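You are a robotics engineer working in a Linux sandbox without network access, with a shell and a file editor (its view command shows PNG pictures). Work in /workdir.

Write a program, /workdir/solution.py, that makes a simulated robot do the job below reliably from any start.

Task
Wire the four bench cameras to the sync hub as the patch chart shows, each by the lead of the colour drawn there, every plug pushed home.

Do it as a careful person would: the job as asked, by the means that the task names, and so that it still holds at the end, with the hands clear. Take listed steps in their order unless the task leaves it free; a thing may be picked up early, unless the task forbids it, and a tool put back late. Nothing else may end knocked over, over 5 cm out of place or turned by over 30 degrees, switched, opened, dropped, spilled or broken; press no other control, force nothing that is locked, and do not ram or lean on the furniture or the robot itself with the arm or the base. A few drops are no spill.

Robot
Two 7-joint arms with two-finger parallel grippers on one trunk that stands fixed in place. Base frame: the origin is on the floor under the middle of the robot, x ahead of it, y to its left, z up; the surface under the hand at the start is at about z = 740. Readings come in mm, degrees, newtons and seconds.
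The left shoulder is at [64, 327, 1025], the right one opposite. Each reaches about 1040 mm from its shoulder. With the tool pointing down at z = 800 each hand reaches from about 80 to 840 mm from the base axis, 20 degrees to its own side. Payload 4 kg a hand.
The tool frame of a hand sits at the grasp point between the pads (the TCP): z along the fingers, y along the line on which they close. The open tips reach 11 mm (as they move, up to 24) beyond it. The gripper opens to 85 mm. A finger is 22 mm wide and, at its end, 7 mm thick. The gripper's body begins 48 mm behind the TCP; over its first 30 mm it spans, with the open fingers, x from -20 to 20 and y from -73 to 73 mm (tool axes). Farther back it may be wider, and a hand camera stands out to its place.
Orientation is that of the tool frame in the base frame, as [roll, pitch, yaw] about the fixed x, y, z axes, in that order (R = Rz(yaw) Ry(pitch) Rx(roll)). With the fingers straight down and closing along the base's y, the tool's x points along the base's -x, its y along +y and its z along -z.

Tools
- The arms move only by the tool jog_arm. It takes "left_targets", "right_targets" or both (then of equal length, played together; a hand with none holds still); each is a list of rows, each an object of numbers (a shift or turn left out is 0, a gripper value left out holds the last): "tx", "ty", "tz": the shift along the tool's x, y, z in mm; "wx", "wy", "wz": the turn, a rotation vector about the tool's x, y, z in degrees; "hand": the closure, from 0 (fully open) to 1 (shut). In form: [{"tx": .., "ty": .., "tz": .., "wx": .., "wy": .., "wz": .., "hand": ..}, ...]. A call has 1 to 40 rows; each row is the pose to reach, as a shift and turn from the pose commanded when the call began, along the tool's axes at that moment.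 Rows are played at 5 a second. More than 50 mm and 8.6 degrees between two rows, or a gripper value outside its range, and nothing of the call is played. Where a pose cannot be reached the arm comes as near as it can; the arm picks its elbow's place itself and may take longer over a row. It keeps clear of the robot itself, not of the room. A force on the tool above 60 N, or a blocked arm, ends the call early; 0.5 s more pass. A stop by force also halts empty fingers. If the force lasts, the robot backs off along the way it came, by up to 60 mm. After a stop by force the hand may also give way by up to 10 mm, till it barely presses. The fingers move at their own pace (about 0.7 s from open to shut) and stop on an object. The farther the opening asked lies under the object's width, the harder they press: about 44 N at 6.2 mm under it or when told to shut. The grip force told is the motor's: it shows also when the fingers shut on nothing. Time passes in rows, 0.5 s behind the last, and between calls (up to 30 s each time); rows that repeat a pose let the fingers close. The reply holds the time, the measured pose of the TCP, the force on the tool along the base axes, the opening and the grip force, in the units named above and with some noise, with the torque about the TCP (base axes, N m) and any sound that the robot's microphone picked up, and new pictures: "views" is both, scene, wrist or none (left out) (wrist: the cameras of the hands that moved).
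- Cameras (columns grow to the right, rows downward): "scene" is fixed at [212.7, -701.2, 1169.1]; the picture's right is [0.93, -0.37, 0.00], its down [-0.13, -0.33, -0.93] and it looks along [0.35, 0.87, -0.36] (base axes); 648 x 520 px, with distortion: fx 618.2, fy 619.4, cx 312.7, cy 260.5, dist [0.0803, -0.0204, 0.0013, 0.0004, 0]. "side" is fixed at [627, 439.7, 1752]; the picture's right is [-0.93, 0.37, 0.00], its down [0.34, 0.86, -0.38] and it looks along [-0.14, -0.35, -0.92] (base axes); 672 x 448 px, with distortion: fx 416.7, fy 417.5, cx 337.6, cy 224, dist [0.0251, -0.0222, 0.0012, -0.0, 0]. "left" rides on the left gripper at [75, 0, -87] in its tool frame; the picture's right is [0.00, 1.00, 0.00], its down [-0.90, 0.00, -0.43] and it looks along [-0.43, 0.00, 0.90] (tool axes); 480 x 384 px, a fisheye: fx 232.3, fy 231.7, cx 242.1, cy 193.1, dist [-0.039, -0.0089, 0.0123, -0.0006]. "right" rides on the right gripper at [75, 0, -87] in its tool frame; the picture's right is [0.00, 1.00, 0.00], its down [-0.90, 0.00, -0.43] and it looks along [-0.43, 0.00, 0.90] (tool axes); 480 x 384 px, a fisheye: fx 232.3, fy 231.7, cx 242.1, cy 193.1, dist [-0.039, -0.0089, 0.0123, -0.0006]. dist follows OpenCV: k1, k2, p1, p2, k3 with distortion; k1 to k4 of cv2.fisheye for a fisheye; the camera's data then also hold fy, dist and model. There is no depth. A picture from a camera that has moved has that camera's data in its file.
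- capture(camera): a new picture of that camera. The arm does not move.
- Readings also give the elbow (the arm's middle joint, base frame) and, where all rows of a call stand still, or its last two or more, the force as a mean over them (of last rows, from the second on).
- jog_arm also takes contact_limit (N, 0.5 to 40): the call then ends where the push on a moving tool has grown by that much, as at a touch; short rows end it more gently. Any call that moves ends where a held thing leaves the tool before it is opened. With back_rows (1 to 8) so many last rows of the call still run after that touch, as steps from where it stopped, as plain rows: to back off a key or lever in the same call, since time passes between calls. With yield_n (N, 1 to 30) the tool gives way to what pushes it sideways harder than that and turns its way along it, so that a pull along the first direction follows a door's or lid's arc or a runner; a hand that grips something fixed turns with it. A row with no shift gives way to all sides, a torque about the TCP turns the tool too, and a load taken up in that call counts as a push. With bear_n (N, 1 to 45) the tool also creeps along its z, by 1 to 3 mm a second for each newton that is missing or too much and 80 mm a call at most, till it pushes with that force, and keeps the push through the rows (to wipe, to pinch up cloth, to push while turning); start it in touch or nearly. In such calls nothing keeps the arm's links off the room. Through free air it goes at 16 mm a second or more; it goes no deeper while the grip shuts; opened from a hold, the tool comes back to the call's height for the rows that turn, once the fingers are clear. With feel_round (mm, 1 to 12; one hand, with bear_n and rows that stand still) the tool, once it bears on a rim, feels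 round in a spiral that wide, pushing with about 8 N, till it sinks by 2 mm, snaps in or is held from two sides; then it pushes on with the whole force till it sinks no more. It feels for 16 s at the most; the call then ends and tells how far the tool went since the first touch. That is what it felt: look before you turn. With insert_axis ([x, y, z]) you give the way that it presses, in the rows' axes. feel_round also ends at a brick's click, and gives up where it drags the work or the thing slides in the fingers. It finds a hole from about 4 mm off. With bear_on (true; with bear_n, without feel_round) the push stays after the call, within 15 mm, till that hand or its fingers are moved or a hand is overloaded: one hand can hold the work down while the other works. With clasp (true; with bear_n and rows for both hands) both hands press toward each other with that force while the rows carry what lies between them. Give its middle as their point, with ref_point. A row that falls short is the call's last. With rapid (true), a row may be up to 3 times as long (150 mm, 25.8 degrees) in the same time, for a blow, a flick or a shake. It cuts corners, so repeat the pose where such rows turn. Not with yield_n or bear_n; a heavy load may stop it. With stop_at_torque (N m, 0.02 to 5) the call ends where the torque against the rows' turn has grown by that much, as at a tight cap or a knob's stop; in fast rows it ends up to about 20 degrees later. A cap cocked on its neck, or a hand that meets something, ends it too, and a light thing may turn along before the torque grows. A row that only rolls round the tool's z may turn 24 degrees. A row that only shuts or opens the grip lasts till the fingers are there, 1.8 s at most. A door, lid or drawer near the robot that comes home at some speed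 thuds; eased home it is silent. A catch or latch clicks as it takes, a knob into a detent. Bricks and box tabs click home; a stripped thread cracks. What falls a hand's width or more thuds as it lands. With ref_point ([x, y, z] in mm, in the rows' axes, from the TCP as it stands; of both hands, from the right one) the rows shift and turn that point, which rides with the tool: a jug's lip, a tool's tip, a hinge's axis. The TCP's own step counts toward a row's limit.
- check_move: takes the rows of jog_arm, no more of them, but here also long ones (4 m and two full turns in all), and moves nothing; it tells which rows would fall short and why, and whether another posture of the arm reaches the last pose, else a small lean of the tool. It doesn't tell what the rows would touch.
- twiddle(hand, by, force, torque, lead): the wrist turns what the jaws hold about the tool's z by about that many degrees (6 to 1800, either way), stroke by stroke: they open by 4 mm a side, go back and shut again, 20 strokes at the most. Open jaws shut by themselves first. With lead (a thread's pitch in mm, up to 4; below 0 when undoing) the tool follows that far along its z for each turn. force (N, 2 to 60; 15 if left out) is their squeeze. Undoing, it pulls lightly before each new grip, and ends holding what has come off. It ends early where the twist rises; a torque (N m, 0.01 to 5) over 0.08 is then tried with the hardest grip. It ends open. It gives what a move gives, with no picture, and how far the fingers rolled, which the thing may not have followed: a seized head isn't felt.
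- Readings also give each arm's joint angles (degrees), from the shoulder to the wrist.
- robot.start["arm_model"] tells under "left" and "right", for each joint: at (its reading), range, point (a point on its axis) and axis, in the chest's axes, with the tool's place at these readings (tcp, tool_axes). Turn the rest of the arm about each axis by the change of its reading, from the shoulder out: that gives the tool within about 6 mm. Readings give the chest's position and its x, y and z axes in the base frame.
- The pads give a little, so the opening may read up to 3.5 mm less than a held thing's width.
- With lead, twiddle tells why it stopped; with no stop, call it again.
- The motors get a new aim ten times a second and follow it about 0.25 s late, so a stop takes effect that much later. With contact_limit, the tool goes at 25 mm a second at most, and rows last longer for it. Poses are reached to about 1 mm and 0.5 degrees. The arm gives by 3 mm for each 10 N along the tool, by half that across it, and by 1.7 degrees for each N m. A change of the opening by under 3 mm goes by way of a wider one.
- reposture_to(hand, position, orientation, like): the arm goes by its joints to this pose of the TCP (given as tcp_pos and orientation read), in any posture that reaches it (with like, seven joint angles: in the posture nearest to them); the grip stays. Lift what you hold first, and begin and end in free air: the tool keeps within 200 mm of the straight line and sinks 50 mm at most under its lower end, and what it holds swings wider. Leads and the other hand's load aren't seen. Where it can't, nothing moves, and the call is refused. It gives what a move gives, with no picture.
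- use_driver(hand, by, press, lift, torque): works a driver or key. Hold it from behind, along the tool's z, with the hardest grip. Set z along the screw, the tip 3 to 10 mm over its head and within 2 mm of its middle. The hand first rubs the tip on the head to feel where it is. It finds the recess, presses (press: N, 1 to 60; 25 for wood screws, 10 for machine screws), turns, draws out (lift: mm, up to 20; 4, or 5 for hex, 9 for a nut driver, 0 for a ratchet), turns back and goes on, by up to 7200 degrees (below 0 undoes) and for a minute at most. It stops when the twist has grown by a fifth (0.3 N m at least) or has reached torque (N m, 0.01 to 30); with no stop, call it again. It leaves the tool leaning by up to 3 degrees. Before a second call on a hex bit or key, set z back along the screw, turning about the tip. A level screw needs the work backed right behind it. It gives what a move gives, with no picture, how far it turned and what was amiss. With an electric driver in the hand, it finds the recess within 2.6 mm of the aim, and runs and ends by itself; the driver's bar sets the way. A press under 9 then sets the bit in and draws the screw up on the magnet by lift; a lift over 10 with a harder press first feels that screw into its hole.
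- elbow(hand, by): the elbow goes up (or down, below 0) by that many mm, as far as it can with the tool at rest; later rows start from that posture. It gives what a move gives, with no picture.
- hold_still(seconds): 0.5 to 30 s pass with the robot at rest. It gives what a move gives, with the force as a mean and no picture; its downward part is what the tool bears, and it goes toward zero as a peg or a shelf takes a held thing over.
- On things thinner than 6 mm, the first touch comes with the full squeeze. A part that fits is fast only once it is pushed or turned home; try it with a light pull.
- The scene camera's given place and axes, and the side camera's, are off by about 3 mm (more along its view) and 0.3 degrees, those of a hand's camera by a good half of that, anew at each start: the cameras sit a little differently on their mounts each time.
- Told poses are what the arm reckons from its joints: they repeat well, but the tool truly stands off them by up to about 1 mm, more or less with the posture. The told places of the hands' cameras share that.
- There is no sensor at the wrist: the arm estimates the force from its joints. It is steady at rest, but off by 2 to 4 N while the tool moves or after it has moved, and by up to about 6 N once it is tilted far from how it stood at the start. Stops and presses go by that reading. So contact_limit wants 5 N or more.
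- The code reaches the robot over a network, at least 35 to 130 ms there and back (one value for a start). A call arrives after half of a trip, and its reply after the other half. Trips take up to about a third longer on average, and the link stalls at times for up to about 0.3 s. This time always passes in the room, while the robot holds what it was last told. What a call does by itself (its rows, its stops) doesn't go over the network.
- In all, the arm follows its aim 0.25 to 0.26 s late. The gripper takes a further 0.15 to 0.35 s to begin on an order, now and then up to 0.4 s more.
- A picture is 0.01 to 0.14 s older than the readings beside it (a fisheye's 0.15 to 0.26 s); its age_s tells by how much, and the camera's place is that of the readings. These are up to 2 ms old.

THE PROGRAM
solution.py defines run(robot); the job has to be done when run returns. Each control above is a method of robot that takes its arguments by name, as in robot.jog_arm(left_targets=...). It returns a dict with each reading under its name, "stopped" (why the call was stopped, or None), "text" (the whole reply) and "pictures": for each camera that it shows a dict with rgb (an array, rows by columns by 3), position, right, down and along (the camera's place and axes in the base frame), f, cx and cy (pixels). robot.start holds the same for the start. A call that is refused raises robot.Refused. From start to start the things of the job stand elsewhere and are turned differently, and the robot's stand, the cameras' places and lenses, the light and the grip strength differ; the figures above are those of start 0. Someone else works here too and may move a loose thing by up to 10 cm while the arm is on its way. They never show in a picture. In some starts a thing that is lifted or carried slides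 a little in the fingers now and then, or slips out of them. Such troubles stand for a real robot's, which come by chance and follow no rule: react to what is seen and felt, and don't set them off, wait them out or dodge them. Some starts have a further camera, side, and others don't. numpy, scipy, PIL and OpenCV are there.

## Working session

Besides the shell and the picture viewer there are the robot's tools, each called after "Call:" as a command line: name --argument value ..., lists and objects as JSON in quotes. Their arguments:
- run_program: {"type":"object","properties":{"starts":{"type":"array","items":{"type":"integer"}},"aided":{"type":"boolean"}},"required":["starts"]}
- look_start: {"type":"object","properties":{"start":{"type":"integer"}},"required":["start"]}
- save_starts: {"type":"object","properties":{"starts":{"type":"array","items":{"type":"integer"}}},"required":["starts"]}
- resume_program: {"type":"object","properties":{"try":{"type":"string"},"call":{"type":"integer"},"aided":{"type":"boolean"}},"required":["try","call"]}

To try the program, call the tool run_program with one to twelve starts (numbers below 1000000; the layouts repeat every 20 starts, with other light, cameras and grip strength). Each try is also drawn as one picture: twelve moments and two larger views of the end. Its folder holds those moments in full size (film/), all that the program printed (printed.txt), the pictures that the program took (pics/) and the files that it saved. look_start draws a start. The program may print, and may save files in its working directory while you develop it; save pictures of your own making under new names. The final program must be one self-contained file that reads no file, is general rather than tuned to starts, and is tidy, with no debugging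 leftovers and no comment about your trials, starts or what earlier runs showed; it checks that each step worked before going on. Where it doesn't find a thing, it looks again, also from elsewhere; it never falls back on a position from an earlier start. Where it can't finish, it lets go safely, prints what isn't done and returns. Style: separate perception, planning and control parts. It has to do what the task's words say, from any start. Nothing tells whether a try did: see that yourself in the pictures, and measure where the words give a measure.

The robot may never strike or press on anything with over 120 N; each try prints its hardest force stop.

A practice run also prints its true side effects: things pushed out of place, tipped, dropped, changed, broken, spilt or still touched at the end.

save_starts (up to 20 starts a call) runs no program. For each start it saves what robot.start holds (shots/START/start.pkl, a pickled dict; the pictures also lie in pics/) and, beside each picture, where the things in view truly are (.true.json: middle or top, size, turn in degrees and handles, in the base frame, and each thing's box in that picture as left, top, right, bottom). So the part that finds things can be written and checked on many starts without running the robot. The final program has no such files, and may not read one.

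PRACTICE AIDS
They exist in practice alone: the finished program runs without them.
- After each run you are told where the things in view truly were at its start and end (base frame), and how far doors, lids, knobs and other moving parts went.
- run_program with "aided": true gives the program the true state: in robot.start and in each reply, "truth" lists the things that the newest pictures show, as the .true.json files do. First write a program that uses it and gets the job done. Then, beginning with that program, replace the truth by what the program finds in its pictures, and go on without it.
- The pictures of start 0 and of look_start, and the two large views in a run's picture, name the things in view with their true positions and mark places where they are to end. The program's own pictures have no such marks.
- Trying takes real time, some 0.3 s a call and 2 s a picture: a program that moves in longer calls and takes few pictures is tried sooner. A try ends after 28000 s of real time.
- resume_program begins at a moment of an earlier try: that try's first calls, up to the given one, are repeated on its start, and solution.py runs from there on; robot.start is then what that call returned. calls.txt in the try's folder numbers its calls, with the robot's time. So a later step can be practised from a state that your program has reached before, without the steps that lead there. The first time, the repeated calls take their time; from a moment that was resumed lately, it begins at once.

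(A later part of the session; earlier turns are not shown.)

```bash
cd /workdir; wc -l parts/*.py solution.py; ls dev; ls runs | tail -15
```

```text
   121 parts/10_geometry.py
   156 parts/20_view.py
   175 parts/30_fixtures.py
   110 parts/40_calib.py
   253 parts/50_leads.py
    92 parts/60_plan.py
    92 parts/63_pair.py
   296 parts/65_order.py
   102 parts/67_tug.py
   125 parts/70_arm.py
   208 parts/75_hand.py
   344 parts/80_job.py
  2124 solution.py
  4198 total
ba0.py
build.sh
ctl0.py
dbg_save.py
ed.py
emb.py
fake.py
fin.py
geo.py
hubs.pkl
kin0.py
lib.py
m.py
mkresume.py
mont.py
picks.pkl
picks.py
rough7.pkl
rp.py
sc.py
sum.sh
t1.py
t10.py
t11.py
t12.py
t13.py
t14.py
t15.py
t16.py
t17.py
t18.py
t19.py
t2.py
t20.py
t21.py
t22.py
t23.py
t24.py
t25.py
t26.py
t27.py
t28.py
t29.py
t3.py
t30.py
t31.py
t32.py
t33.py
t34.py
t35.py
t36.py
t4.py
t5.py
t6.py
t7.py
t8.py
t9.py
tex.py
truth.py
x_cal.py
x_common.py
x_job0.py
x_survey.py
x_tol.py
016_start78
017_start75
018_start75
019_start81
019_start83
019_start84
019_start86
019_start87
019_start89
019_start92
019_start95
019_start96
019_start97
019_start98
019_start99
```

```bash
cd /workdir; cat parts/63_pair.py parts/65_order.py
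```

```text
# ======================================================================================
# Planning: how two leads lie on one another
# ======================================================================================


@dataclass(frozen=True)
class Pair:
    """Two leads, 0 and 1, with the plugs 0, 1 and 2, 3: where along the bench these are, and the tangle.

    The tangle is Conway's fraction of the two cables. It begins as 0/1 for leads side by side and
    changes whenever a plug passes one of the other lead. upper is the lead that lies on the other.
    """

    ys: tuple
    seated: tuple = (False,) * 4
    tangle: tuple = (0, 1)
    upper: int = None

    TOUCH = 90  # leads whose plugs are farther apart than this don't touch

    @staticmethod
    def seen(ys, seated, uppers):
        """From the upper lead at each crossing, beginning with the one farthest from the plugs."""
        left = int(sum(ys[2:]) > sum(ys[:2]))
        twists = sum((-1) ** k * (1 if upper == left else -1) for k, upper in enumerate(uppers))
        a, b, c, d = (y + (3 - k) / 10 for k, y in enumerate(sorted(ys, reverse=True)))
        places = (a, c, b, d) if twists % 2 else (a, b, c, d)
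        pair = Pair(places[2 * left:] + places[:2 * left], seated, (twists, 1), uppers[-1] if uppers else None)
        return pair.now(ys, seated)

    @property
    def crossings(self):
        """How many crossings no sliding of the cables can take out."""
        return sum(map(abs, self.tangle)) - 1

    @property
    def gap(self):
        return max(min(self.ys[:2]) - max(self.ys[2:]), min(self.ys[2:]) - max(self.ys[:2]))

    def passed(self, plug, y):
        """The other lead's plugs that a plug passes on its way to y, in that order."""
        between = [k for k in range(4) if k // 2 != plug // 2 and (self.ys[k] > self.ys[plug]) != (self.ys[k] > y)]
        return sorted(between, key=lambda k: abs(self.ys[k] - self.ys[plug]))

    def after(self, plug, y, seated, lifted=True):
        """The pair once a plug is at y; a lifted plug passes over the others, a dragged one keeps its layer."""
        (p, q), lead = self.tangle, plug // 2
        y -= (plug + 1) / 100  # no two plugs are ever exactly abreast
        rightward = 1 if y < self.ys[plug] else -1
        over = rightward if lifted or self.upper == lead else -rightward
        for k in self.passed(plug, y):
            in_middle = sum(self.ys[other] > self.ys[k] for other in range(4) if other != plug) == 1
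            ways = [(p + sign * q, q) if in_middle else (p, q - sign * p) for sign in (over, -over)]
            p, q = ways[0] if lifted else min(ways, key=lambda way: abs(way[0]) + abs(way[1]))
        pair = Pair(put(self.ys, plug, y), put(self.seated, plug, seated), (p, q), self.upper)
        if pair.crossings == 1:
            first = int(max(pair.ys[2:]) > max(pair.ys[:2]))
            return replace(pair, upper=first if p * q > 0 else 1 - first)
        if pair.gap > self.TOUCH and lifted:
            return replace(pair, upper=None)
        return replace(pair, upper=lead) if lifted and self.passed(plug, y) else pair

    def now(self, ys, seated, lifted=None):
        """The pair with its plugs where they are found, after one of them may have been lifted."""
        pair = self
        for plug in sorted(range(4), key=lambda k: k != lifted):
            pair = pair.after(plug, ys[plug], seated[plug], plug == lifted)
        return pair

    def snag(self, plug, y, after):
        """The cost of what carrying a plug to y may do to the pair's loose plugs."""
        lead, others = plug // 2, [k for k in range(4) if k // 2 != plug // 2]
        exposure = 0.2 + 4.5 * (not all(self.seated[k] for k in others)) + 2.0 * (not self.seated[plug ^ 1])
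        pull = min(max((abs(y - self.ys[plug]) - 30) / 120, 0.15), 1)
        caught = after.crossings if after.crossings > 1 else self.upper == 1 - lead and self.crossings < 2
        return exposure * pull * caught + 0.2 * sum(not self.seated[k] for k in self.passed(plug, y))


@lru_cache(maxsize=100000)
def pair_snags(pair, goals):
    """The least cost in snags of taking a pair's loose plugs straight to their goals."""
    return min((sum(pair_step(pair, goals, plug, goals[plug], True)[1:])
                for plug in range(4) if not pair.seated[plug]), default=0.0)


@lru_cache(maxsize=100000)
def pair_step(pair, goals, plug, y, seated):
    """The pair after a move, the cost in snags of that move, and that of the rest."""
    after = pair.after(plug, y, seated)
    return after, pair.snag(plug, y, after), pair_snags(after, goals)


# ======================================================================================
# Planning: the order of the moves
# ======================================================================================

MAX_SPAN = 405.0  # plugs farther apart than this drag each other
LEFT, RIGHT = 0, 1
COURSE_POINTS = 32


def resting_place(end, spot, other, limit):
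    """A plug's place at a spot, headed as its cable would turn it, to the nearest 15 degrees."""
    outward = 1 if end == LEFT else -1
    dx, dy = (spot[0] - other[0]) * outward, (spot[1] - other[1]) * outward
    yaw = math.degrees(math.atan2(-dx, dy)) + outward * 0.27 * max(math.hypot(dx, dy) - 200, 0)
    return (*spot, 15 * round(max(-limit, min(yaw, limit)) / 15))


@dataclass(frozen=True)
class Lead:
    """For a lead's left and right plug: its socket, its place and whether it is in that socket.

    The left plug gets the left socket, so that the cable neither twists nor loops.
    """

    colour: str
    sockets: tuple
    places: tuple
    seated: tuple

    def after(self, end, place, seated):
        """The lead once a plug is at a place; the cable turns the other plug if that is loose."""
        other, other_seated = self.places[1 - end], self.seated[1 - end]
        if not other_seated:
            other = resting_place(1 - end, other[:2], place, 75)
        order = 1 if end == LEFT else -1
        return replace(self, places=(place, other)[::order], seated=(seated, other_seated)[::order])

    def allows(self, end, place):
        """Whether one plug can go to a place while the other stays where it is."""
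        other = self.places[1 - end]
        in_order = (place[1] - other[1]) * (1 if end == LEFT else -1) > 30
        return in_order and 70 < math.dist(place[:2], other[:2]) < MAX_SPAN


@dataclass(frozen=True)
class Move:
    """A hand takes one end of a lead to its socket, or else lays it down at a spot."""

    colour: str
    end: int
    side: str
    grip: Grip
    spot: tuple
    socket: str


def along_plugs(places, distances):
    """Points, as x + iy, at so many mm ahead of the fronts of plugs at places."""
    places = np.asarray(places, float)
    return places[..., :1] + 1j * places[..., 1:2] + np.exp(1j * np.radians(places[..., 2:])) * distances


def lead_courses(places):
    """Points, as x + iy, along leads that bend as little as they can between their two plugs."""
    places = np.asarray(places, float)
    plugs = along_plugs(places, np.linspace(NOSE_LENGTH, -BODY_LENGTH - BOOT_LENGTH, 4))
    first, last = np.radians(places[:, LEFT, 2:]), np.radians(places[:, RIGHT, 2:])
    share = (np.arange(COURSE_POINTS - 8) + 0.5) / (COURSE_POINTS - 8)
    bends = np.sin(np.pi * np.outer([1, 2], share))
    heading = first + np.pi + (last - first + np.pi) * share
    for _ in range(10):
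        steps = np.exp(1j * heading) * CABLE_LENGTH / len(share)
        miss = plugs[:, RIGHT, -1:] - plugs[:, LEFT, -1:] - steps.sum(axis=1, keepdims=True)
        effect = 1j * steps @ bends.T
        normal = (effect[:, :, None].conj() * effect[:, None]).real + 1000 * np.eye(2)
        amounts = np.linalg.solve(normal, (effect.conj() * miss).real[..., None])[..., 0]
        heading = heading + np.clip(amounts, -0.5, 0.5) @ bends
    return np.hstack([plugs[:, LEFT], plugs[:, LEFT, -1:] + steps.cumsum(axis=1), plugs[:, RIGHT]])


def likely_cover(courses, middles):
    """From 0 to 1: how likely leads along courses lie in the way of taking plugs."""
    return np.clip((48 - np.abs(courses - middles).min(axis=-1, initial=np.inf)) / 38, 0, 1) ** 2


@dataclass
class Outlook:
    """The bench after some moves.

    cover[lead, end, other] tells how another lead hides a plug. pairs holds each two leads' Pair
    by their indices, and snags what that pair is still likely to cost.
    """

    leads: tuple
    courses: np.ndarray
    cover: np.ndarray
    pairs: dict
    snags: dict
    moves: tuple = ()
    cost: float = 0.0
    estimate: float = 0.0


class Planner:
    """Searches for few moves that seat all plugs without burying, dragging or hooking a lead.

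    A plug that no one hand can take to its socket is first laid down where the other reaches it,
    and one that lies where another lead is to run is first moved aside.
    """

    BEAM, SPOTS_KEPT = 200, 2
    MOST_LAID_DOWN = 3  # moves in a row that seat no plug
    SPOTS = list(itertools.product((-70, -110, -150, -190, -230), range(-416, 417, 32)))
    ASKEWS = 0, 10, 20, -20
    TILT_COSTS = {15: 0.0, 5: 0.15, -5: 0.3, -15: 0.4}
    COVER_COST, ASIDE_COST, DETOUR_COST, WAIT_COST, WAY_COST = 7.0, 0.8, 3.0, 0.4, 1 / 600

    def __init__(self, reaches, bench, sockets):
        """sockets gives, by name, each socket's place and the sides that know it closely."""
        self.reaches, self.bench, self.sockets = reaches, bench, sockets
        self.setbacks, self.times_moved = Counter(), Counter()

    def note_moved(self, move):
        self.times_moved[move.colour, move.end] += 1

    def note_setback(self, move):
        self.setbacks[move.colour, move.end, move.side, move.grip.tilt] += 1

    @lru_cache(maxsize=None)
    def _grips(self, place, askews=(0,), height=BODY_HEIGHT / 2):
        """The grips with which the hands reach a plug at a place, by (side, tilt)."""
        plug, found = self.bench.plug_at(place, height), {}
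        for (side, reach), tilt, askew in itertools.product(self.reaches.items(), self.TILT_COSTS, askews):
            if (side, tilt) in found or reach.sign * place[1] < -ZONE or (tilt < 0 and place[0] > -70):
                continue
            grip = Grip(tilt, askew * reach.sign)
            if reach.reaches(self.bench.frame, grip.on(plug), grip.on(plug).moved(HOVER * UP)):
                found[side, tilt] = grip
        return found

    @lru_cache(maxsize=None)
    def _ways(self, start, spot=None, socket=None):
        """The sides and grips that take a plug from a place to a spot or into a socket."""
        if socket:
            place, sides = self.sockets[socket]
            ends = [way for way in self._grips(place, height=SOCKET_HEIGHT) if way[0] in sides]
        else:
            ends = self._grips(spot)
        return [(side, grip) for (side, tilt), grip in self._grips(start, self.ASKEWS).items()
                if (side, tilt) in ends]

    def _goals(self, lead):
        return [self.sockets[name][0] for name in lead.sockets]

    @lru_cache(maxsize=None)
    def _detours(self, lead):
        """How often, at the least, a plug of a lead has yet to be laid down on its way."""
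        loose, goals = [end for end in (LEFT, RIGHT) if not lead.seated[end]], self._goals(lead)
        direct = [end for end in loose if self._ways(lead.places[end], socket=lead.sockets[end])]
        ready = len(loose) < 2 or any(lead.allows(end, goals[end]) for end in direct)
        return max(len(loose) - len(direct), int(not ready))

    @lru_cache(maxsize=None)
    def _cost_left(self, lead):
        """About what it takes to seat the rest of a lead, were no other lead in the way."""
        way = sum(math.dist(place[:2], goal[:2]) for place, goal in zip(lead.places, self._goals(lead)))
        return lead.seated.count(False) + self.DETOUR_COST * self._detours(lead) + self.WAY_COST * way

    def _options(self, lead, end):
        """Each move of one plug, with the lead after it and its own cost."""
        def way_cost(way):
            side, grip = way
            setbacks = self.setbacks[lead.colour, end, side, grip.tilt]
            return self.TILT_COSTS[grip.tilt] + 0.01 * abs(grip.askew) + 0.4 * setbacks

        targets = [(self._goals(lead)[end], lead.sockets[end])]
        targets += [(resting_place(end, spot, lead.places[1 - end], 45), None) for spot in self.SPOTS]
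        options = []
        for place, socket in targets:
            spot, length = None if socket else place, math.dist(lead.places[end][:2], place[:2])
            allowed = (lead.allows(end, place) or lead.seated[1 - end]) if socket else (
                lead.allows(end, place) and length > 45)
            ways = self._ways(lead.places[end], spot, socket) if allowed else []
            if ways:
                way, after = min(ways, key=way_cost), lead.after(end, place, bool(socket))
                span = math.dist(*(place[:2] for place in after.places))
                cost = 1 + way_cost(way) + self.WAY_COST * length + max(span - 320, 0) / 200
                cost += self.ASIDE_COST * bool(spot) * (1 + self.times_moved[lead.colour, end])
                options.append((Move(lead.colour, end, *way, spot, socket), after, cost))
        return options

    def _pair_goals(self, leads, key):
        return tuple(goal[1] for index in key for goal in self._goals(leads[index]))

    def _pair_steps(self, outlook, index, end, afters):
        """For each pair that a lead is in, what each of its moves makes of that pair."""
        targets, steps = [(after.places[end][1], after.seated[end]) for after in afters], {}
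        for key, pair in outlook.pairs.items():
            if index in key:
                goals, plug = self._pair_goals(outlook.leads, key), 2 * key.index(index) + end
                by_target = {target: pair_step(pair, goals, plug, *target) for target in set(targets)}
                steps[key] = [by_target[target] for target in targets]
        return steps

    def _waiting(self, outlook, index):
        """How many other leads have a plug that was laid down and is still loose."""
        moved = {*self.times_moved, *((move.colour, move.end) for move in outlook.moves)}
        return sum(any((lead.colour, end) in moved and not lead.seated[end] for end in (LEFT, RIGHT))
                   for k, lead in enumerate(outlook.leads) if k != index)

    def _followers(self, outlook, index, end, options, courses):
        """The outlooks after the most promising moves of one plug."""
        moves, afters, costs = zip(*options)
        middles = along_plugs([lead.places for lead in outlook.leads], -BODY_LENGTH / 2)
        moved = along_plugs([after.places[end] for after in afters], -BODY_LENGTH / 2)
        cover = np.repeat(outlook.cover[None], len(moves), axis=0)
        from_moved, from_kept = (np.abs(middles - middles[index, k])[..., 0] for k in (end, 1 - end))
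        staying = 1 - np.abs(moved - middles[index, end])[:, None] * (from_kept / (from_kept + from_moved + 1)) ** 2 / 50
        cover[:, :, :, index] = np.maximum(likely_cover(courses[:, None, None], middles),
                                           staying * outlook.cover[:, :, index])
        cover[:, index, end] = likely_cover(outlook.courses, moved[:, None])
        cover[:, index, :, index] = 0
        seated = np.repeat([[lead.seated for lead in outlook.leads]], len(moves), axis=0)
        seated[:, index] = [after.seated for after in afters]
        cover[seated] = 0

        overhang = np.maximum(-BENCH_DEPTH - courses.real.min(axis=1), 0) / 100
        steps = self._pair_steps(outlook, index, end, afters)
        snags_now, snags_left = sum((np.array([step[1:] for step in row]).T for row in steps.values()),
                                    np.zeros((2, len(moves))))
        costs = (outlook.cost + np.array(costs) + overhang + snags_now
                 + self.COVER_COST * outlook.cover[index, end].max() + self.WAIT_COST * self._waiting(outlook, index))
        others = (sum(self._cost_left(lead) for k, lead in enumerate(outlook.leads) if k != index)
                  + sum(snag for key, snag in outlook.snags.items() if key not in steps))
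        lasting = np.where(seated.all(axis=2), 1.0, 0.4)[:, None, None]
        estimates = (costs + list(map(self._cost_left, afters)) + others + snags_left
                     + self.COVER_COST * (cover * lasting).max(axis=3).sum(axis=(1, 2)))
        kinds = {}
        for k in np.argsort(estimates):
            kinds.setdefault((moves[k].socket, self._detours(afters[k])), []).append(k)
        for k in (k for kind in kinds.values() for k in kind[:self.SPOTS_KEPT]):
            leads, all_courses = list(outlook.leads), outlook.courses.copy()
            leads[index], all_courses[index] = afters[k], courses[k]
            pairs = {**outlook.pairs, **{key: row[k][0] for key, row in steps.items()}}
            snags = {**outlook.snags, **{key: row[k][2] for key, row in steps.items()}}
            yield Outlook(tuple(leads), all_courses, cover[k], pairs, snags, outlook.moves + (moves[k],),
                          costs[k], estimates[k])

    def _varied(self, outlooks):
        """The most promising outlooks, with only a few that have moved the same plugs."""
        groups = {}
        for outlook in sorted(outlooks, key=lambda o: o.estimate):
            moved = frozenset((move.colour, move.end, move.socket) for move in outlook.moves)
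            group = groups.setdefault((moved, tuple(map(self._detours, outlook.leads))), {})
            if len(group) < 2:
                group.setdefault(outlook.leads, outlook)
        kept = [outlook for group in groups.values() for outlook in group.values()]
        return sorted(kept, key=lambda o: o.estimate)[:self.BEAM]

    def in_reach(self, place):
        return bool(self._grips(place, self.ASKEWS))

    def refuge(self, move, lead, other_courses):
        """A clear spot where the hand that makes a move can lay the plug down if that move fails."""
        place = lead.places[move.end]
        spots = [place] + [option.spot for option, _, _ in self._options(lead, move.end)
                           if option.spot and (move.side, move.grip.tilt) in self._grips(option.spot)]
        middles = along_plugs(spots, -BODY_LENGTH / 2)
        costs = (self.COVER_COST * likely_cover(other_courses, middles[:, None]).max(axis=1, initial=0)
                 + np.abs(middles - middles[0])[:, 0] / 150)
        return spots[costs.argmin()]

    def plan(self, leads, courses, cover, pairs):
        """The moves of the best plan found, which may stop short of the whole job."""
        @lru_cache(maxsize=None)
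        def options(lead, end):
            found = self._options(lead, end)
            return found and (found, lead_courses([after.places for _, after, _ in found]))

        snags = {key: pair_snags(pair, self._pair_goals(leads, key)) for key, pair in pairs.items()}
        best = Outlook(tuple(leads), courses, cover, pairs, snags)
        beam = [best]
        while beam:
            one_more_seated = []
            for _ in range(1 + self.MOST_LAID_DOWN):
                followers = [follower for outlook in beam for index, lead in enumerate(outlook.leads)
                             for end in (LEFT, RIGHT) if not lead.seated[end] and options(lead, end)
                             for follower in self._followers(outlook, index, end, *options(lead, end))]
                one_more_seated += [f for f in followers if f.moves[-1].socket]
                beam = self._varied([f for f in followers if f.moves[-1].spot])
            beam = self._varied(one_more_seated)
            best = beam[0] if beam else best
        self.best = best
        return best.moves
```

```bash
cd /workdir; cat parts/67_tug.py parts/80_job.py
```

```text
# ======================================================================================
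# Planning: freeing a plug by its cable
# ======================================================================================


@dataclass
class Tug:
    """A hand takes a cable at one tool pose and draws it through others, so that its plug follows."""

    colour: str
    side: str
    start: Pose
    path: list

    OPENING = 16.0


class TugPlanner:
    """Finds where to take a cable and where to draw it so that its plug comes to lie in the open.

    A pull is (cost, the fingers' heading, their stops); a stop is (point, height, turn so far).
    """

    PULLS = list(itertools.product((60, 90, 130), (0, 30, -30, 60, -60, 90, -90), (0, 45, -45, 90, -90)))
    STIFF_LENGTH = 70.0  # a plug turns with the fingers if they hold its cable this near to its front
    BEND_RADIUS = 25.0  # a cable that is bent more tightly flings its plug aside when it is let go

    def __init__(self, reaches, bench):
        self.reaches, self.bench = reaches, bench
        self.tried = []

    def _holds(self, cells, course, others, anchors):
        """Bits of cable on the table, as (cost, way from the plug's front, middle, direction away from it)."""
        ways = TRACE_STEP * np.arange(len(course))
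        for k in np.flatnonzero((ways >= 60) & (ways < min(330, ways[-1] - 10)))[::2]:
            bit = close_to(cells, course[k:k + 1], 7)
            if len(bit) < 5:
                continue
            middle, away = bit.mean(), np.exp(1j * np.angle(course[k + 2] - course[k - 2]))
            if middle.real > 8 - BENCH_DEPTH and all(abs(middle - anchor) > 100 for anchor in anchors):
                room = np.abs(np.r_[others, course[np.abs(ways - ways[k]) > 40]] - middle).min()
                tries = sum(abs(middle - earlier) < 15 for earlier in self.tried)
                yield ways[k] / 120 + np.clip((22 - room) / 3, 0, 5) + tries, ways[k], middle, away

    def _strained(self, way, point, away, anchors):
        """Whether too little cable is left between the fingers and a socket for an easy bend."""
        spans = np.array(anchors) - point
        bends = np.abs(np.angle(spans / away))
        return (np.abs(spans) + self.BEND_RADIUS * (bends - np.sin(bends)) > LEAD_LENGTH - way).any()

    def _drags(self, cells, course, others, anchors):
        """The pulls that drag a plug over the table."""
        def astray(point, nearest, farthest):
            return max(point.real - nearest, farthest - point.real, abs(point.imag) - 430, 0) / 25

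        for cost, way, middle, away in self._holds(cells, course, others, anchors):
            for length, swing, spin in self.PULLS:
                goal, turned = middle + length * away * np.exp(1j * np.radians(swing)), np.exp(1j * np.radians(spin))
                if (goal.real < 15 - BENCH_DEPTH or (spin and way > self.STIFF_LENGTH)
                        or self._strained(way, goal, away * turned, anchors)):
                    continue
                to_front = (course[0] - middle) * turned
                if way > self.STIFF_LENGTH:
                    to_front = (course[0] - goal) * min((0.3 * abs(to_front) + 0.7 * way) / abs(course[0] - goal), 1)
                body = goal + to_front * (1 - BODY_LENGTH / 2 / abs(to_front))
                outcome = (3 * likely_cover(others, body) + astray(body, -70, -240) + astray(goal, -60, -250)
                           + max(abs(np.angle(to_front, deg=True)) - 45, 0) / 40
                           + max(50 - abs(goal + to_front - course[0]), 0) / 10)
                effort = length / 200 + abs(swing) / 100 + abs(spin) / 150
                stops = (middle, 0, 0), (0.8 * middle + 0.2 * goal, 15, 0.2 * spin), (goal, 15, spin)
                yield cost + outcome + effort, np.angle(away, deg=True), stops

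    def _hauls(self, cells, course, others, anchors, outward):
        """The pulls that lift a plug from below the table's edge and swing it in, to the outward side."""
        hanging = np.full(max(int(LEAD_LENGTH / TRACE_STEP) - len(course), 0), course[0])
        for cost, way, middle, away in self._holds(cells, np.r_[hanging, course], others, anchors):
            heading, home = np.angle(away, deg=True), course[-1].imag
            spin, height = wrap(-90 * outward - heading), min(0.8 * way, 170)
            yield cost, heading, ((middle, 0, 0), (complex(-150, (middle.imag + home) / 2), height, spin / 2),
                                  (complex(-150, home + 125 * outward), height, spin),
                                  (complex(-220, home + 50 * outward), 30, spin))

    def _tool(self, point, height, yaw):
        place = self.bench.frame.world([point.real, point.imag, FINGER_REACH + 0.3 + height])
        return Pose(place, tool_axes(self.bench.frame.yaw + yaw, 0))

    def plan(self, colour, cells, course, others, anchors, outward, obstacles):
        """The best tug, or None. course is the lead's trace from the plug on; outward is 1 for a left plug."""
        lead = cells, course, others, anchors
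        hangs = course[0].real < 10 - BENCH_DEPTH and len(close_to(cells, course, 15)) > 0.85 * len(cells)
        for _, heading, stops in sorted(self._hauls(*lead, outward) if hangs else self._drags(*lead), key=lambda p: p[0]):
            sides = sorted(SIDES, key=lambda side: -SIDES[side] * stops[0][0].imag)
            for side, yaw in itertools.product(sides, sorted((wrap(heading), wrap(heading + 180)), key=abs)):
                tools = [self._tool(point, height, yaw + spin) for point, height, spin in stops]
                if (all(abs(yaw + spin) <= 110 and SIDES[side] * point.imag > -ZONE for point, _, spin in stops)
                        and all(obstacles.clear_of(tool, Tug.OPENING) for tool in tools)
                        and self.reaches[side].reaches(self.bench.frame, *tools, tools[0].moved(HOVER * UP))):
                    self.tried.append(stops[0][0])
                    return Tug(colour, side, tools[0], tools[1:])
        return None


# ======================================================================================
# Control: the job
# ======================================================================================


class Station:
    """Both hands at the bench; one works while the other waits high up on its own side."""

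    def __init__(self, robot):
        self.hands = {side: Hand(robot, side) for side in SIDES}
        self.hub = None

    def vantage(self, hand, back, out, up, tilt=0.0, yaw=0.0):
        """The tool pose that puts a hand's camera so far before, beside and above the hub's ports."""
        return tool_for_camera(self.hub.world([-back, out * hand.sign, up]), self.hub.yaw + yaw * hand.sign, tilt)

    def waiting_pose(self, hand):
        return self.vantage(hand, 200, 300, 330)

    def park(self, *hands):
        for hand in hands:
            if hand.pose.gap(self.waiting_pose(hand))[0] > 5:
                hand.move(self.waiting_pose(hand), rest=2)
                hand.unwind()

    def use(self, side):
        self.park(*(hand for hand in self.hands.values() if hand.side != side))
        return self.hands[side]

    def look(self, side, *vantage, opening=None):
        hand = self.use(side)
        return hand.look_from(self.vantage(hand, *vantage), opening)

    def leave(self):
        """Lay down whatever is still held, and take both hands clear."""
        if self.hub:
            bench = BenchMap(self.hub)
            for hand in self.hands.values():
                hand.let_go((-110, bench.cell(hand.pose).imag, 0))
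            self.park(*self.hands.values())

    def heard(self, sound):
        return sum(hand.heard[sound] for hand in self.hands.values())


class Survey:
    """Finds the hub, the cameras and the chart's wiring, looking from more places if it must."""

    def __init__(self, station):
        self.station = station

    @staticmethod
    def _look_until(what, rounds, find):
        views = []
        for new_views in rounds:
            views += new_views
            for some in (new_views, views):
                found = find(some)
                if found:
                    return found
        raise Stuck(f"{what} could not be made out")

    def find_hub(self):
        def find(views):
            score, hub = hub_pattern().search(views, Pose.level([640, 0, SOCKET_Z]), 220, 360,
                                              (-12, -6, 0, 6, 12))[0]
            return score > 0.5 and hub

        hands = sorted(self.station.hands.values(), key=lambda hand: hand.sign * hand.pose.p[1])
        rounds = ([hand.look_from(tool_for_camera([x, y * hand.sign, z], 0, tilt), FULL_OPENING) for hand in hands]
                  for x, y, z, tilt in ((350, 170, 1080, 28), (420, 140, 1020, 25), (330, 260, 1020, 25)))
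        return self._look_until("the hub", rounds, find)

    def _sides(self):
        """The sides, beginning with the one whose hand can make room for the other."""
        return sorted(SIDES, key=lambda side: SIDES[side] * self.station.hub.p[1])

    def find_cameras(self):
        def find(views):
            found = camera_pattern().search(views, self.station.hub, 30, 420, (0,), count=len(LETTERS))
            if len(found) < len(LETTERS) or found[-1][0] < 0.4:
                return None
            poses = [Pose.level(pose.p, self.station.hub.yaw) for _, pose in found]
            cameras, worst = assign_letters(views, poses, camera_pattern)
            return worst > 0.3 and cameras

        rounds = ([self.station.look(side, *vantage) for side in self._sides() for vantage in vantages]
                  for vantages in ([(190, 230, 190, 20)], [(170, 310, 140, 15), (170, 170, 140, 15)]))
        return self._look_until("the cameras", rounds, find)

    def read_wiring(self):
        def find(views):
            around = Pose.level(self.station.hub.world([220, 0, CHART_Z - SOCKET_Z]), self.station.hub.yaw)
            score, chart = chart_pattern().search(views, around, 100, 200, np.arange(-24, 25, 8))[0]
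            return score > 0.55 and read_chart(views, chart)

        rounds = ([self.station.look(side, *vantage)]
                  for vantage in ((130, 130, 330, 58, -5), (110, 60, 300, 62), (170, 150, 320, 55, -10))
                  for side in self._sides()[::-1])
        return self._look_until("the chart", rounds, find)

    def calibrate(self, side, cameras):
        """Let a hand look closely at the hub and at the cameras on its side."""
        station, hand = self.station, self.station.hands[side]
        outs = {letter: hand.sign * station.hub.local(pose.p)[1] for letter, pose in cameras.items()}
        own = {letter: cameras[letter] for letter in sorted(cameras, key=outs.get, reverse=True) if outs[letter] > 0}
        for back, up in ((165, 105), (150, 125)):
            vantages = [(back, outs[letter], up, 15) for letter in own]
            vantages += [(back, 15, up, 15), (back - 25, -15, up + 45, 8, 25)]
            hand.calibration.views += [station.look(side, *vantage) for vantage in vantages]
            if hand.calibration.fit({"hub": station.hub, **own}) < 0.3 and set(own) <= set(hand.calibration.fixtures):
                return
        raise Stuck(f"the sockets could not be made out with the {side} hand")

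    def run(self):
        """Returns the wiring, as {letter: (colour, port)}."""
        for hand in self.station.hands.values():
            hand.unwind()
        self.station.hub = self.find_hub()
        self.station.use(self._sides()[1])
        cameras = self.find_cameras()
        wiring = self.read_wiring()
        for side in self._sides()[::-1]:
            self.calibrate(side, cameras)
        self.station.hub = self.station.hands["left"].calibration.fixtures["hub"]
        return wiring


@dataclass
class Find:
    """What the pictures show of a lead: which of its sockets it is in, its loose plugs, its cells."""

    seated: dict
    loose: list
    cells: np.ndarray

    @property
    def whole(self):
        return len(self.seated) + len(self.loose) == 2 and len(self.cells) > 0


class Job:
    """Looks at the bench, plans, makes the plan's first move, and so on till all plugs are home."""

    MOST_MOVES = 60
    VANTAGES = ((200, 300, 330), (190, 90, 230), (240, 380, 230), (290, 200, 260))

    def __init__(self, station, wiring):
        self.station, self.hands = station, station.hands
        self.bench = BenchMap(station.hub)
        self.sockets, self.known = {}, {}
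        for letter, (colour, port) in wiring.items():
            for name in (letter, str(port)):
                sides = [side for side, hand in self.hands.items() if hand.socket(name)]
                self.known[name] = (self.bench.place(self.hands[sides[0]].socket(name)), sides)
            self.sockets[colour] = tuple(sorted((letter, str(port)), key=lambda name: -self._socket_y(name)))
        reaches = {side: hand.reach for side, hand in self.hands.items()}
        self.planner, self.tug_planner = Planner(reaches, self.bench, self.known), TugPlanner(reaches, self.bench)
        self.views, self.finds = [], {}
        self.pairs, self.lifted = {}, None
        self.home = set()
        self.failed_picks = Counter()
        self.pops = 0  # how often a plug had been heard to come out before the last inspection

    def undone(self):
        return [f"the {colour} lead to {'camera' if name in LETTERS else 'port'} {name}"
                for colour, names in self.sockets.items() for name in names if name not in self.home]

    def _socket_y(self, name):
        return self.known[name][0][1]

    def _find(self, colour):
        sockets = {name: self.hands[self.known[name][1][0]].socket(name) for name in self.sockets[colour]}
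        seated = {name: pose for name, pose in sockets.items() if shows_plug(self.views, colour, pose)}
        found = distinct_plugs([plug for view in self.views if len(seated) < 2
                                for plug in find_plugs(view, colour, self.bench, seated.values())])
        return Find(seated, [pose for _, pose in found[:2 - len(seated)]],
                    lead_cells(self.views, colour, self.bench, seated.values()))

    def _look_at_bench(self):
        """Find the leads, looking from more places while a plug doesn't show."""
        self.views, self.finds = [], {}
        self.station.park(*self.hands.values())
        for vantage in self.VANTAGES:
            self.views += [self.station.look(side, *vantage) for side in SIDES]
            for colour in self.sockets:
                if colour not in self.finds or not self.finds[colour].whole:
                    self.finds[colour] = self._find(colour)
            if all(find.whole for find in self.finds.values()):
                break
        self.home &= {name for find in self.finds.values() for name in find.seated}

    def _lead(self, colour):
        find, names = self.finds[colour], self.sockets[colour]
        leftward = sum(pose.R[:, 1] for pose in find.loose) + self.bench.frame.R[:, 1]
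        loose = sorted(find.loose, key=lambda pose: pose.p @ leftward)
        places = [self.known[name][0] if name in find.seated else self.bench.place(loose.pop()) for name in names]
        return Lead(colour, names, tuple(places), tuple(name in find.seated for name in names))

    def _cover(self, leads):
        """How each lead covers the others' loose plugs."""
        cover = np.zeros((len(leads), 2, len(leads)))
        for index, end, other in np.ndindex(cover.shape):
            if other != index and not leads[index].seated[end]:
                plug = self.bench.plug_at(leads[index].places[end])
                view = min(self.views, key=lambda v: np.linalg.norm(v.pose.p - plug.p))
                cover[index, end, other] = plug_cover(view, leads[other].colour, plug)
        return cover

    def _pair(self, first, second):
        """How two leads lie on one another: as seen where that is plain, else as their plugs have passed."""
        colours, places, seated = (first.colour, second.colour), first.places + second.places, first.seated + second.seated
        ys, contact = tuple(place[1] for place in places), close_to(*(self.finds[c].cells for c in colours), 10)
        if not len(contact):
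            pair = replace(Pair.seen(ys, seated, [places.index(min(places)) // 2]), upper=None)
        elif colours not in self.pairs or (Pair(ys).gap > 0 and not any(seated)):
            y = contact.imag.mean()
            view = self.station.look("left" if y > 0 else "right", 250, abs(y), 200)
            pair = Pair.seen(ys, seated, upper_leads(view, colours, self.bench))
        else:
            plugs = list(itertools.product(colours, (LEFT, RIGHT)))
            pair = self.pairs[colours].now(ys, seated, plugs.index(self.lifted) if self.lifted in plugs else None)
        self.pairs[colours] = pair
        return pair

    def _obstacles(self):
        return Obstacles(self.bench, map(self._socket_y, LETTERS),
                         [self._socket_y(name) for find in self.finds.values() for name in find.seated])

    def _hemmed_in(self, lead, end):
        """Whether a plug lies under the cable that hangs from its other end, or where no hand gets at it."""
        plug, obstacles = self.bench.plug_at(lead.places[end]), self._obstacles()
        if lead.seated[1 - end]:
            hanging = trace_cable(self.finds[lead.colour].cells, lead.places[1 - end])[:int(130 / TRACE_STEP)]
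            if len(close_to(hanging, along_plugs(lead.places[end], -BODY_LENGTH / 2), 18)):
                return True
        return not (self.planner.in_reach(lead.places[end]) and any(
            Grip(tilt).with_room(plug, obstacles, hand.reach, self.bench) for tilt in (15, 5) for hand in self.hands.values()))

    def _tug(self, colour, place=None):
        """Draw a plug at a place, or one that doesn't show, into the open; returns whether that was tried."""
        find = self.finds[colour]
        if not len(find.cells):
            return False
        course = trace_cable(find.cells, place) if place else []
        if len(course) * TRACE_STEP < 80:
            ends = [end for end in map(self.bench.place, (*find.seated.values(), *find.loose)) if end != place]
            course = trace_cable(find.cells, ends[0] if ends else rear_place(find.cells))[::-1]
        others = np.concatenate([other.cells for other in self.finds.values() if other is not find])
        anchors = [self.bench.cell(pose) for pose in find.seated.values()]
        leftward = self.sockets[colour][RIGHT] in find.seated if anchors else course[0].imag > course[-1].imag
        tug = self.tug_planner.plan(colour, find.cells, course, others, anchors, 1 if leftward else -1,
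                                    self._obstacles())
        if tug:
            self.failed_picks[colour, LEFT] = self.failed_picks[colour, RIGHT] = 0
            hand = self.station.use(tug.side)
            try:
                hand.tug(tug)
            except Setback as setback:
                print(f"Setback: {setback}.")
                hand.withdraw()
        return bool(tug)

    def _make(self, move, lead, other_courses):
        hand, plug = self.station.use(move.side), (move.colour, move.end)
        try:
            hand.pick(lead.colour, self.bench.plug_at(lead.places[move.end]), move.grip,
                      self.finds[lead.colour].seated.values(), self._obstacles())
            self.failed_picks[plug], self.lifted = 0, plug
            self.planner.note_moved(move)
            if move.socket:
                hand.plug_in(hand.socket(move.socket))
                self.home.add(move.socket)
            else:
                hand.put_down(move.spot)
        except Setback as setback:
            print(f"Setback: {setback}.")
            if self.lifted != plug:
                self.failed_picks[plug] += 0.5 if isinstance(setback, Slip) else 1
            self.planner.note_setback(move)
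            hand.let_go(self.planner.refuge(move, lead, other_courses))

    def _advance(self):
        """Free a plug that doesn't show or can't be taken, or else make the best move."""
        if any(self._tug(colour) for colour, find in self.finds.items() if not find.whole):
            return
        colours = [colour for colour, find in self.finds.items() if find.whole]
        leads = [self._lead(colour) for colour in colours]
        courses = np.array([spread_over(self.finds[colour].cells, COURSE_POINTS) for colour in colours])
        pairs = {(i, k): self._pair(leads[i], leads[k]) for i, k in itertools.combinations(range(len(leads)), 2)}
        self.lifted = None
        moves = self.planner.plan(leads, courses, self._cover(leads), pairs) if leads else ()
        for lead, end in itertools.product(leads, (LEFT, RIGHT)):
            if lead.seated[end]:
                continue
            hindered = not moves or self.failed_picks[lead.colour, end] > 1 or self._hemmed_in(lead, end)
            if hindered and self._tug(lead.colour, lead.places[end]):
                return
        if not moves:
            raise Stuck("no plug that is still loose is in sight and in reach")
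        index = colours.index(moves[0].colour)
        self._make(moves[0], leads[index], np.delete(courses, index, axis=0))

    def _inspect(self):
        """Look closely at every plug in its socket, and push home any that isn't."""
        self.home.clear()
        doubted, self.pops = self.station.heard("pop") > self.pops, self.station.heard("pop")
        for side, hand in self.hands.items():
            for colour, name in ((colour, name) for colour, names in self.sockets.items() for name in names):
                out = hand.sign * self._socket_y(name)
                if out > 0:
                    try:
                        hand.see_home(colour, hand.socket(name),
                                      self.station.look(side, 150, out, 165, 15, opening=2 * Hand.RELEASE), doubted)
                        self.home.add(name)
                    except Setback as setback:
                        print(f"Setback: {setback}.")
                        hand.withdraw()

    def run(self):
        for _ in range(self.MOST_MOVES):
            self._look_at_bench()
            if any(len(find.seated) < 2 for find in self.finds.values()):
                self._advance()
                continue
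            self._inspect()
            if not self.undone():
                return
        raise Stuck("too many moves have failed")


def run(robot):
    station, job = Station(robot), None
    try:
        job = Job(station, Survey(station).run())
        job.run()
    except (Stuck, robot.Refused) as reason:
        print(f"Giving up: {reason}.")
    finally:
        station.leave()
    undone = job.undone() if job else ["all four leads"]
    print("Not done: " + ", ".join(undone) + "." if undone else "All four cameras are wired as the chart shows.")
```

```bash
cd /workdir; cat dev/rp.py dev/t36.py dev/sum.sh dev/dbg_save.py dev/build.sh
```

```text
# replay the planner on logged scenes: rp.py RUN k1 k2 ...
from fake import *
import sol_mod
def events(run):
    S=[];looks=[];up=[]
    for l in open(f'/workdir/runs/{run}/log.txt'):
        if l.startswith('   look'): looks.append(int(l.split()[1]))
        if l.startswith('UPPER'): w=l.split(); up.append((w[2],w[3],re.findall(r"'(.)'",l)))
        if l.startswith('PLAN'): S.append(dict(looks=looks,up=up,plan=l[5:].strip(),lifted=False));looks=[];up=[]
        if S and l.startswith('   advance') and 'None' not in l: S[-1]['lifted']=True
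    return S
run=sys.argv[1]; ks=[int(a) for a in sys.argv[2:]]; job=fake_job(run); job.station.look=lambda *a:None
for k,v in os.environ.items():
    if k.startswith('P_'): setattr(Planner,k[2:],eval(v))
for k,s in enumerate(events(run)[:max(ks)+1]):
    V=[lv(run,n) for n in s['looks'][-12:]]; job.views=[v for v in V if v.pose.p[2]>1100 and v.pose.R[2,2]<-.85][-2:]
    job.finds={c:job._find(c) for c in job.sockets}
    cols=[c for c in job.sockets if job.finds[c].whole]; leads=[job._lead(c) for c in cols]
    sol_mod.upper_leads=lambda v,c,b:next(([[x[0] for x in c].index(u) for u in U] for a,b_,U in s['up'] if (a,b_)==c),[])
    pairs={(i,j):job._pair(leads[i],leads[j]) for i,j in itertools.combinations(range(len(leads)),2)}
    if k in ks:
        courses=np.array([spread_over(job.finds[c].cells,COURSE_POINTS) for c in cols]); P=job.planner
        mv=P.plan(leads,courses,job._cover(leads),pairs)
        print(k,'old',re.sub(r'\([-0-9.]*,[-0-9]*\)>','>',s['plan']))
        print(k,'new',' '.join(f"{m.colour[0]}{'LR'[m.end]}{m.side[0]}>{m.socket or m.spot}".replace(' ','') for m in mv),round(P.best.cost,1))
    job.lifted=None
    if s['lifted']:
        job.lifted=([c for c in job.sockets if c[0]==s['plan'][0]][0],'LR'.index(s['plan'][1])); job.planner.times_moved[job.lifted]+=1
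from fake import *
from t34 import steps
from multiprocessing import Pool
def scene(run,k):
    job=fake_job(run); s=steps(run)[k]
    V=[lv(run,n) for n in s['looks'][-12:]]; job.views=[v for v in V if v.pose.p[2]>1100 and v.pose.R[2,2]<-.85][-2:]
    job.finds={c:job._find(c) for c in job.sockets}
    leads=[job._lead(c) for c in job.sockets]; courses=np.array([spread_over(job.finds[c].cells,COURSE_POINTS) for c in job.sockets])
    up={}
    for l in open(f'../runs/{run}/log.txt'):
        if l.startswith('SCENE'): break
        if l.startswith('UPPER'): w=l.split(); up[w[2][0]+w[3][0]]=re.findall(r"'(.)'",l)
    pairs={}
    for i,j in itertools.combinations(range(4),2):
        key=leads[i].colour[0]+leads[j].colour[0]; places=leads[i].places+leads[j].places; ys=tuple(p[1] for p in places)
        pairs[i,j]=Pair.seen(ys,(False,)*4,[key.index(c) for c in up[key]]) if key in up else replace(Pair.seen(ys,(False,)*4,[places.index(min(places))//2]),upper=None)
    return [(p.p,p.R) for p in [job.station.hub]],[(l.colour,l.sockets,l.places,l.seated) for l in leads],courses,job._cover(leads),{k:(p.ys,p.seated,p.tangle,p.upper) for k,p in pairs.items()}
RUNS={}
for r in sorted(glob.glob('../runs/01[469]_start*')): RUNS[int(r.split('start')[1])%20]=os.path.basename(r)
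def one(s):
    run=RUNS[s]; f=f'/tmp/scene_{run}.pkl'
    if not os.path.exists(f): pickle.dump(scene(run,0),open(f,'wb'))
    _,leads,courses,cover,pairs=pickle.load(open(f,'rb'))
    for k,v in os.environ.items():
        if k.startswith('P_'): setattr(Planner,k[2:],eval(v))
    P=fake_job(run).planner; t=time.time(); mv=P.plan([Lead(*l) for l in leads],courses,cover,{k:Pair(*p) for k,p in pairs.items()})
    return s,time.time()-t,P.best.cost,' '.join(f"{m.colour[0]}{'LR'[m.end]}>{m.socket or m.spot[:2]}".replace(' ','') for m in mv),sum(bool(m.socket) for m in mv)
if __name__=='__main__':
    with Pool(2) as p: R=p.map(one,[int(a) for a in sys.argv[1:]] or sorted(RUNS),1)
    if os.environ.get('V'):
        for r in R: print(r[0],f'{r[2]:.1f}',r[3])
    print(' '.join(f'{r[0]}:{r[2]:.1f}'+'!'*(r[4]<8) for r in R),'| mean',np.mean([r[2] for r in R]).round(2),'time',np.mean([r[1] for r in R]).round(1))
#!/bin/bash
# compact step list: scene -> first move, setbacks
awk '/^SCENE/{s=$0; sub(/^SCENE /,"",s); gsub(/cover |\x27/,"",s); gsub(/\*\|\*/,"**",s)} /^PAIRS/{p=$0; sub(/^PAIRS/,"",p)} /^PLAN/{print n++, s p, "=>", $2} /^TUG/{print "    ",$0} /^PRINT/{sub(/^PRINT (Setback: )?/,""); print "     !",$0} /pop/{print "     pop"} /thud/{print "     thud"}' /workdir/runs/$1/log.txt | cut -c1-190


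import pickle as _pk, builtins as _bi, traceback as _tb
_n=[0]
LOG=open('log.txt','w',buffering=1)
np.set_printoptions(precision=1,suppress=True,linewidth=200)
def log(*a): _bi.print(*a,file=LOG)
def print(*a): _bi.print(*a); log('PRINT',*a)
_look=Arm.look
def _look2(self):
    v=_look(self); _n[0]+=1; v.n=_n[0]
    _pk.dump(dict(pic=dict(self.reply['pictures'][self.side]),tool=(self.pose.p,self.pose.R),opening=self.opening,mount=self.calibration.mount,side=self.side,truth=self.reply.get('truth'),t=self.reply['t']),open(f'v{_n[0]:03d}.pkl','wb'))
    log('   look',_n[0],self.side)
    return v
Arm.look=_look2
_call=Arm._call; _c=[0]
def _call2(self,control,**o):
    ok=_call(self,control,**o); _c[0]+=1
    extra=[l[:110] for l in self.reply['text'].split('\n') if l.strip() and not l.startswith(('stops so far','t:','left_','right_','chest','right joints','left joints'))]
    P=self.pose
    if control!='capture':
        log('  ',f'#{_c[0]}',self.side[0],self.reply['t'],len(o.get(self.side+'_targets',[])),P.p,round(P.yaw,1),'F',self.force,'w',self.opening,'E',self.elbow.round().astype(int).tolist(),'j',self.joints.round().astype(int).tolist(),*[k for k in o if 'targets' not in k],*extra)
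    elif any('heard' in l for l in extra): log('   ',*[l for l in extra if 'heard' in l])
    return ok
Arm._call=_call2
def _mv(m): return f"{m.colour[0]}{'LR'[m.end]}{m.side[0]}{'' if m.grip==Grip(15,0) else (m.grip.tilt,m.grip.askew)}>{m.socket or m.spot}".replace(' ','')
_plan=Planner.plan
def _plan2(self,leads,courses,cover,pairs):
    log('SCENE',' '.join(f"{l.colour[0]}:"+'|'.join('*' if s else ','.join(map(str,p)) for p,s in zip(l.places,l.seated)) for l in leads),'cover',[f"{leads[i].colour[0]}{'LR'[e]}<{leads[j].colour[0]}{cover[i,e,j]:.1f}" for i,e,j in np.argwhere(cover>0)])
    log('PAIRS',*[f"{leads[i].colour[0]}{leads[k].colour[0]}{p.crossings}{'' if p.upper is None else leads[(i,k)[p.upper]].colour[0]}" for (i,k),p in pairs.items() if p.crossings or p.upper is not None])
    r=_plan(self,leads,courses,cover,pairs); log('PLAN',*map(_mv,r),round(self.best.cost,1)); return r
Planner.plan=_plan2
_tp=TugPlanner.plan
def _tp2(self,colour,*a):
    r=_tp(self,colour,*a); log('TUG',colour,r and (r.side,self.bench.place(r.start),self.bench.place(r.path[-1]))); return r
TugPlanner.plan=_tp2
_ul=upper_leads
def upper_leads(v,c,b):
    r=_ul(v,c,b); log('UPPER',v.n,*c,[c[k][0] for k in r]); return r
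_la=leads_across
def leads_across(v,c,p,h):
    r=_la(v,c,p,h)
    if len(r): log('   across',c,h,len(r),r.min(),r.max())
    return r
_adv=plug_advance
def plug_advance(v,c,p):
    r=_adv(v,c,p); log('   advance',c,r if r is None else round(r,1)); return r
_dep=Hand._depth
def _dep2(self,s):
    log('   depth',s.local((self.pose@self.held).p)); return _dep(self,s)
Hand._depth=_dep2
_sr=Survey.run
def _sr2(self):
    r=_sr(self); log('SURVEY',r,self.station.hub.p,round(self.station.hub.yaw,1))
    _pk.dump({s:(h.calibration.mount,{k:(p.p,p.R) for k,p in h.calibration.fixtures.items()}) for s,h in self.station.hands.items()},open('cal.pkl','wb'))
    return r
Survey.run=_sr2
_run=run
def run(robot):
    try: _run(robot)
    except Exception: log(_tb.format_exc()); raise
Job.MOST_MOVES=30
#!/bin/bash
# usage: build.sh [extra files...]
cd /workdir; cat parts/*.py "$@" > solution.py; python3 -m py_compile solution.py && wc -l solution.py
```

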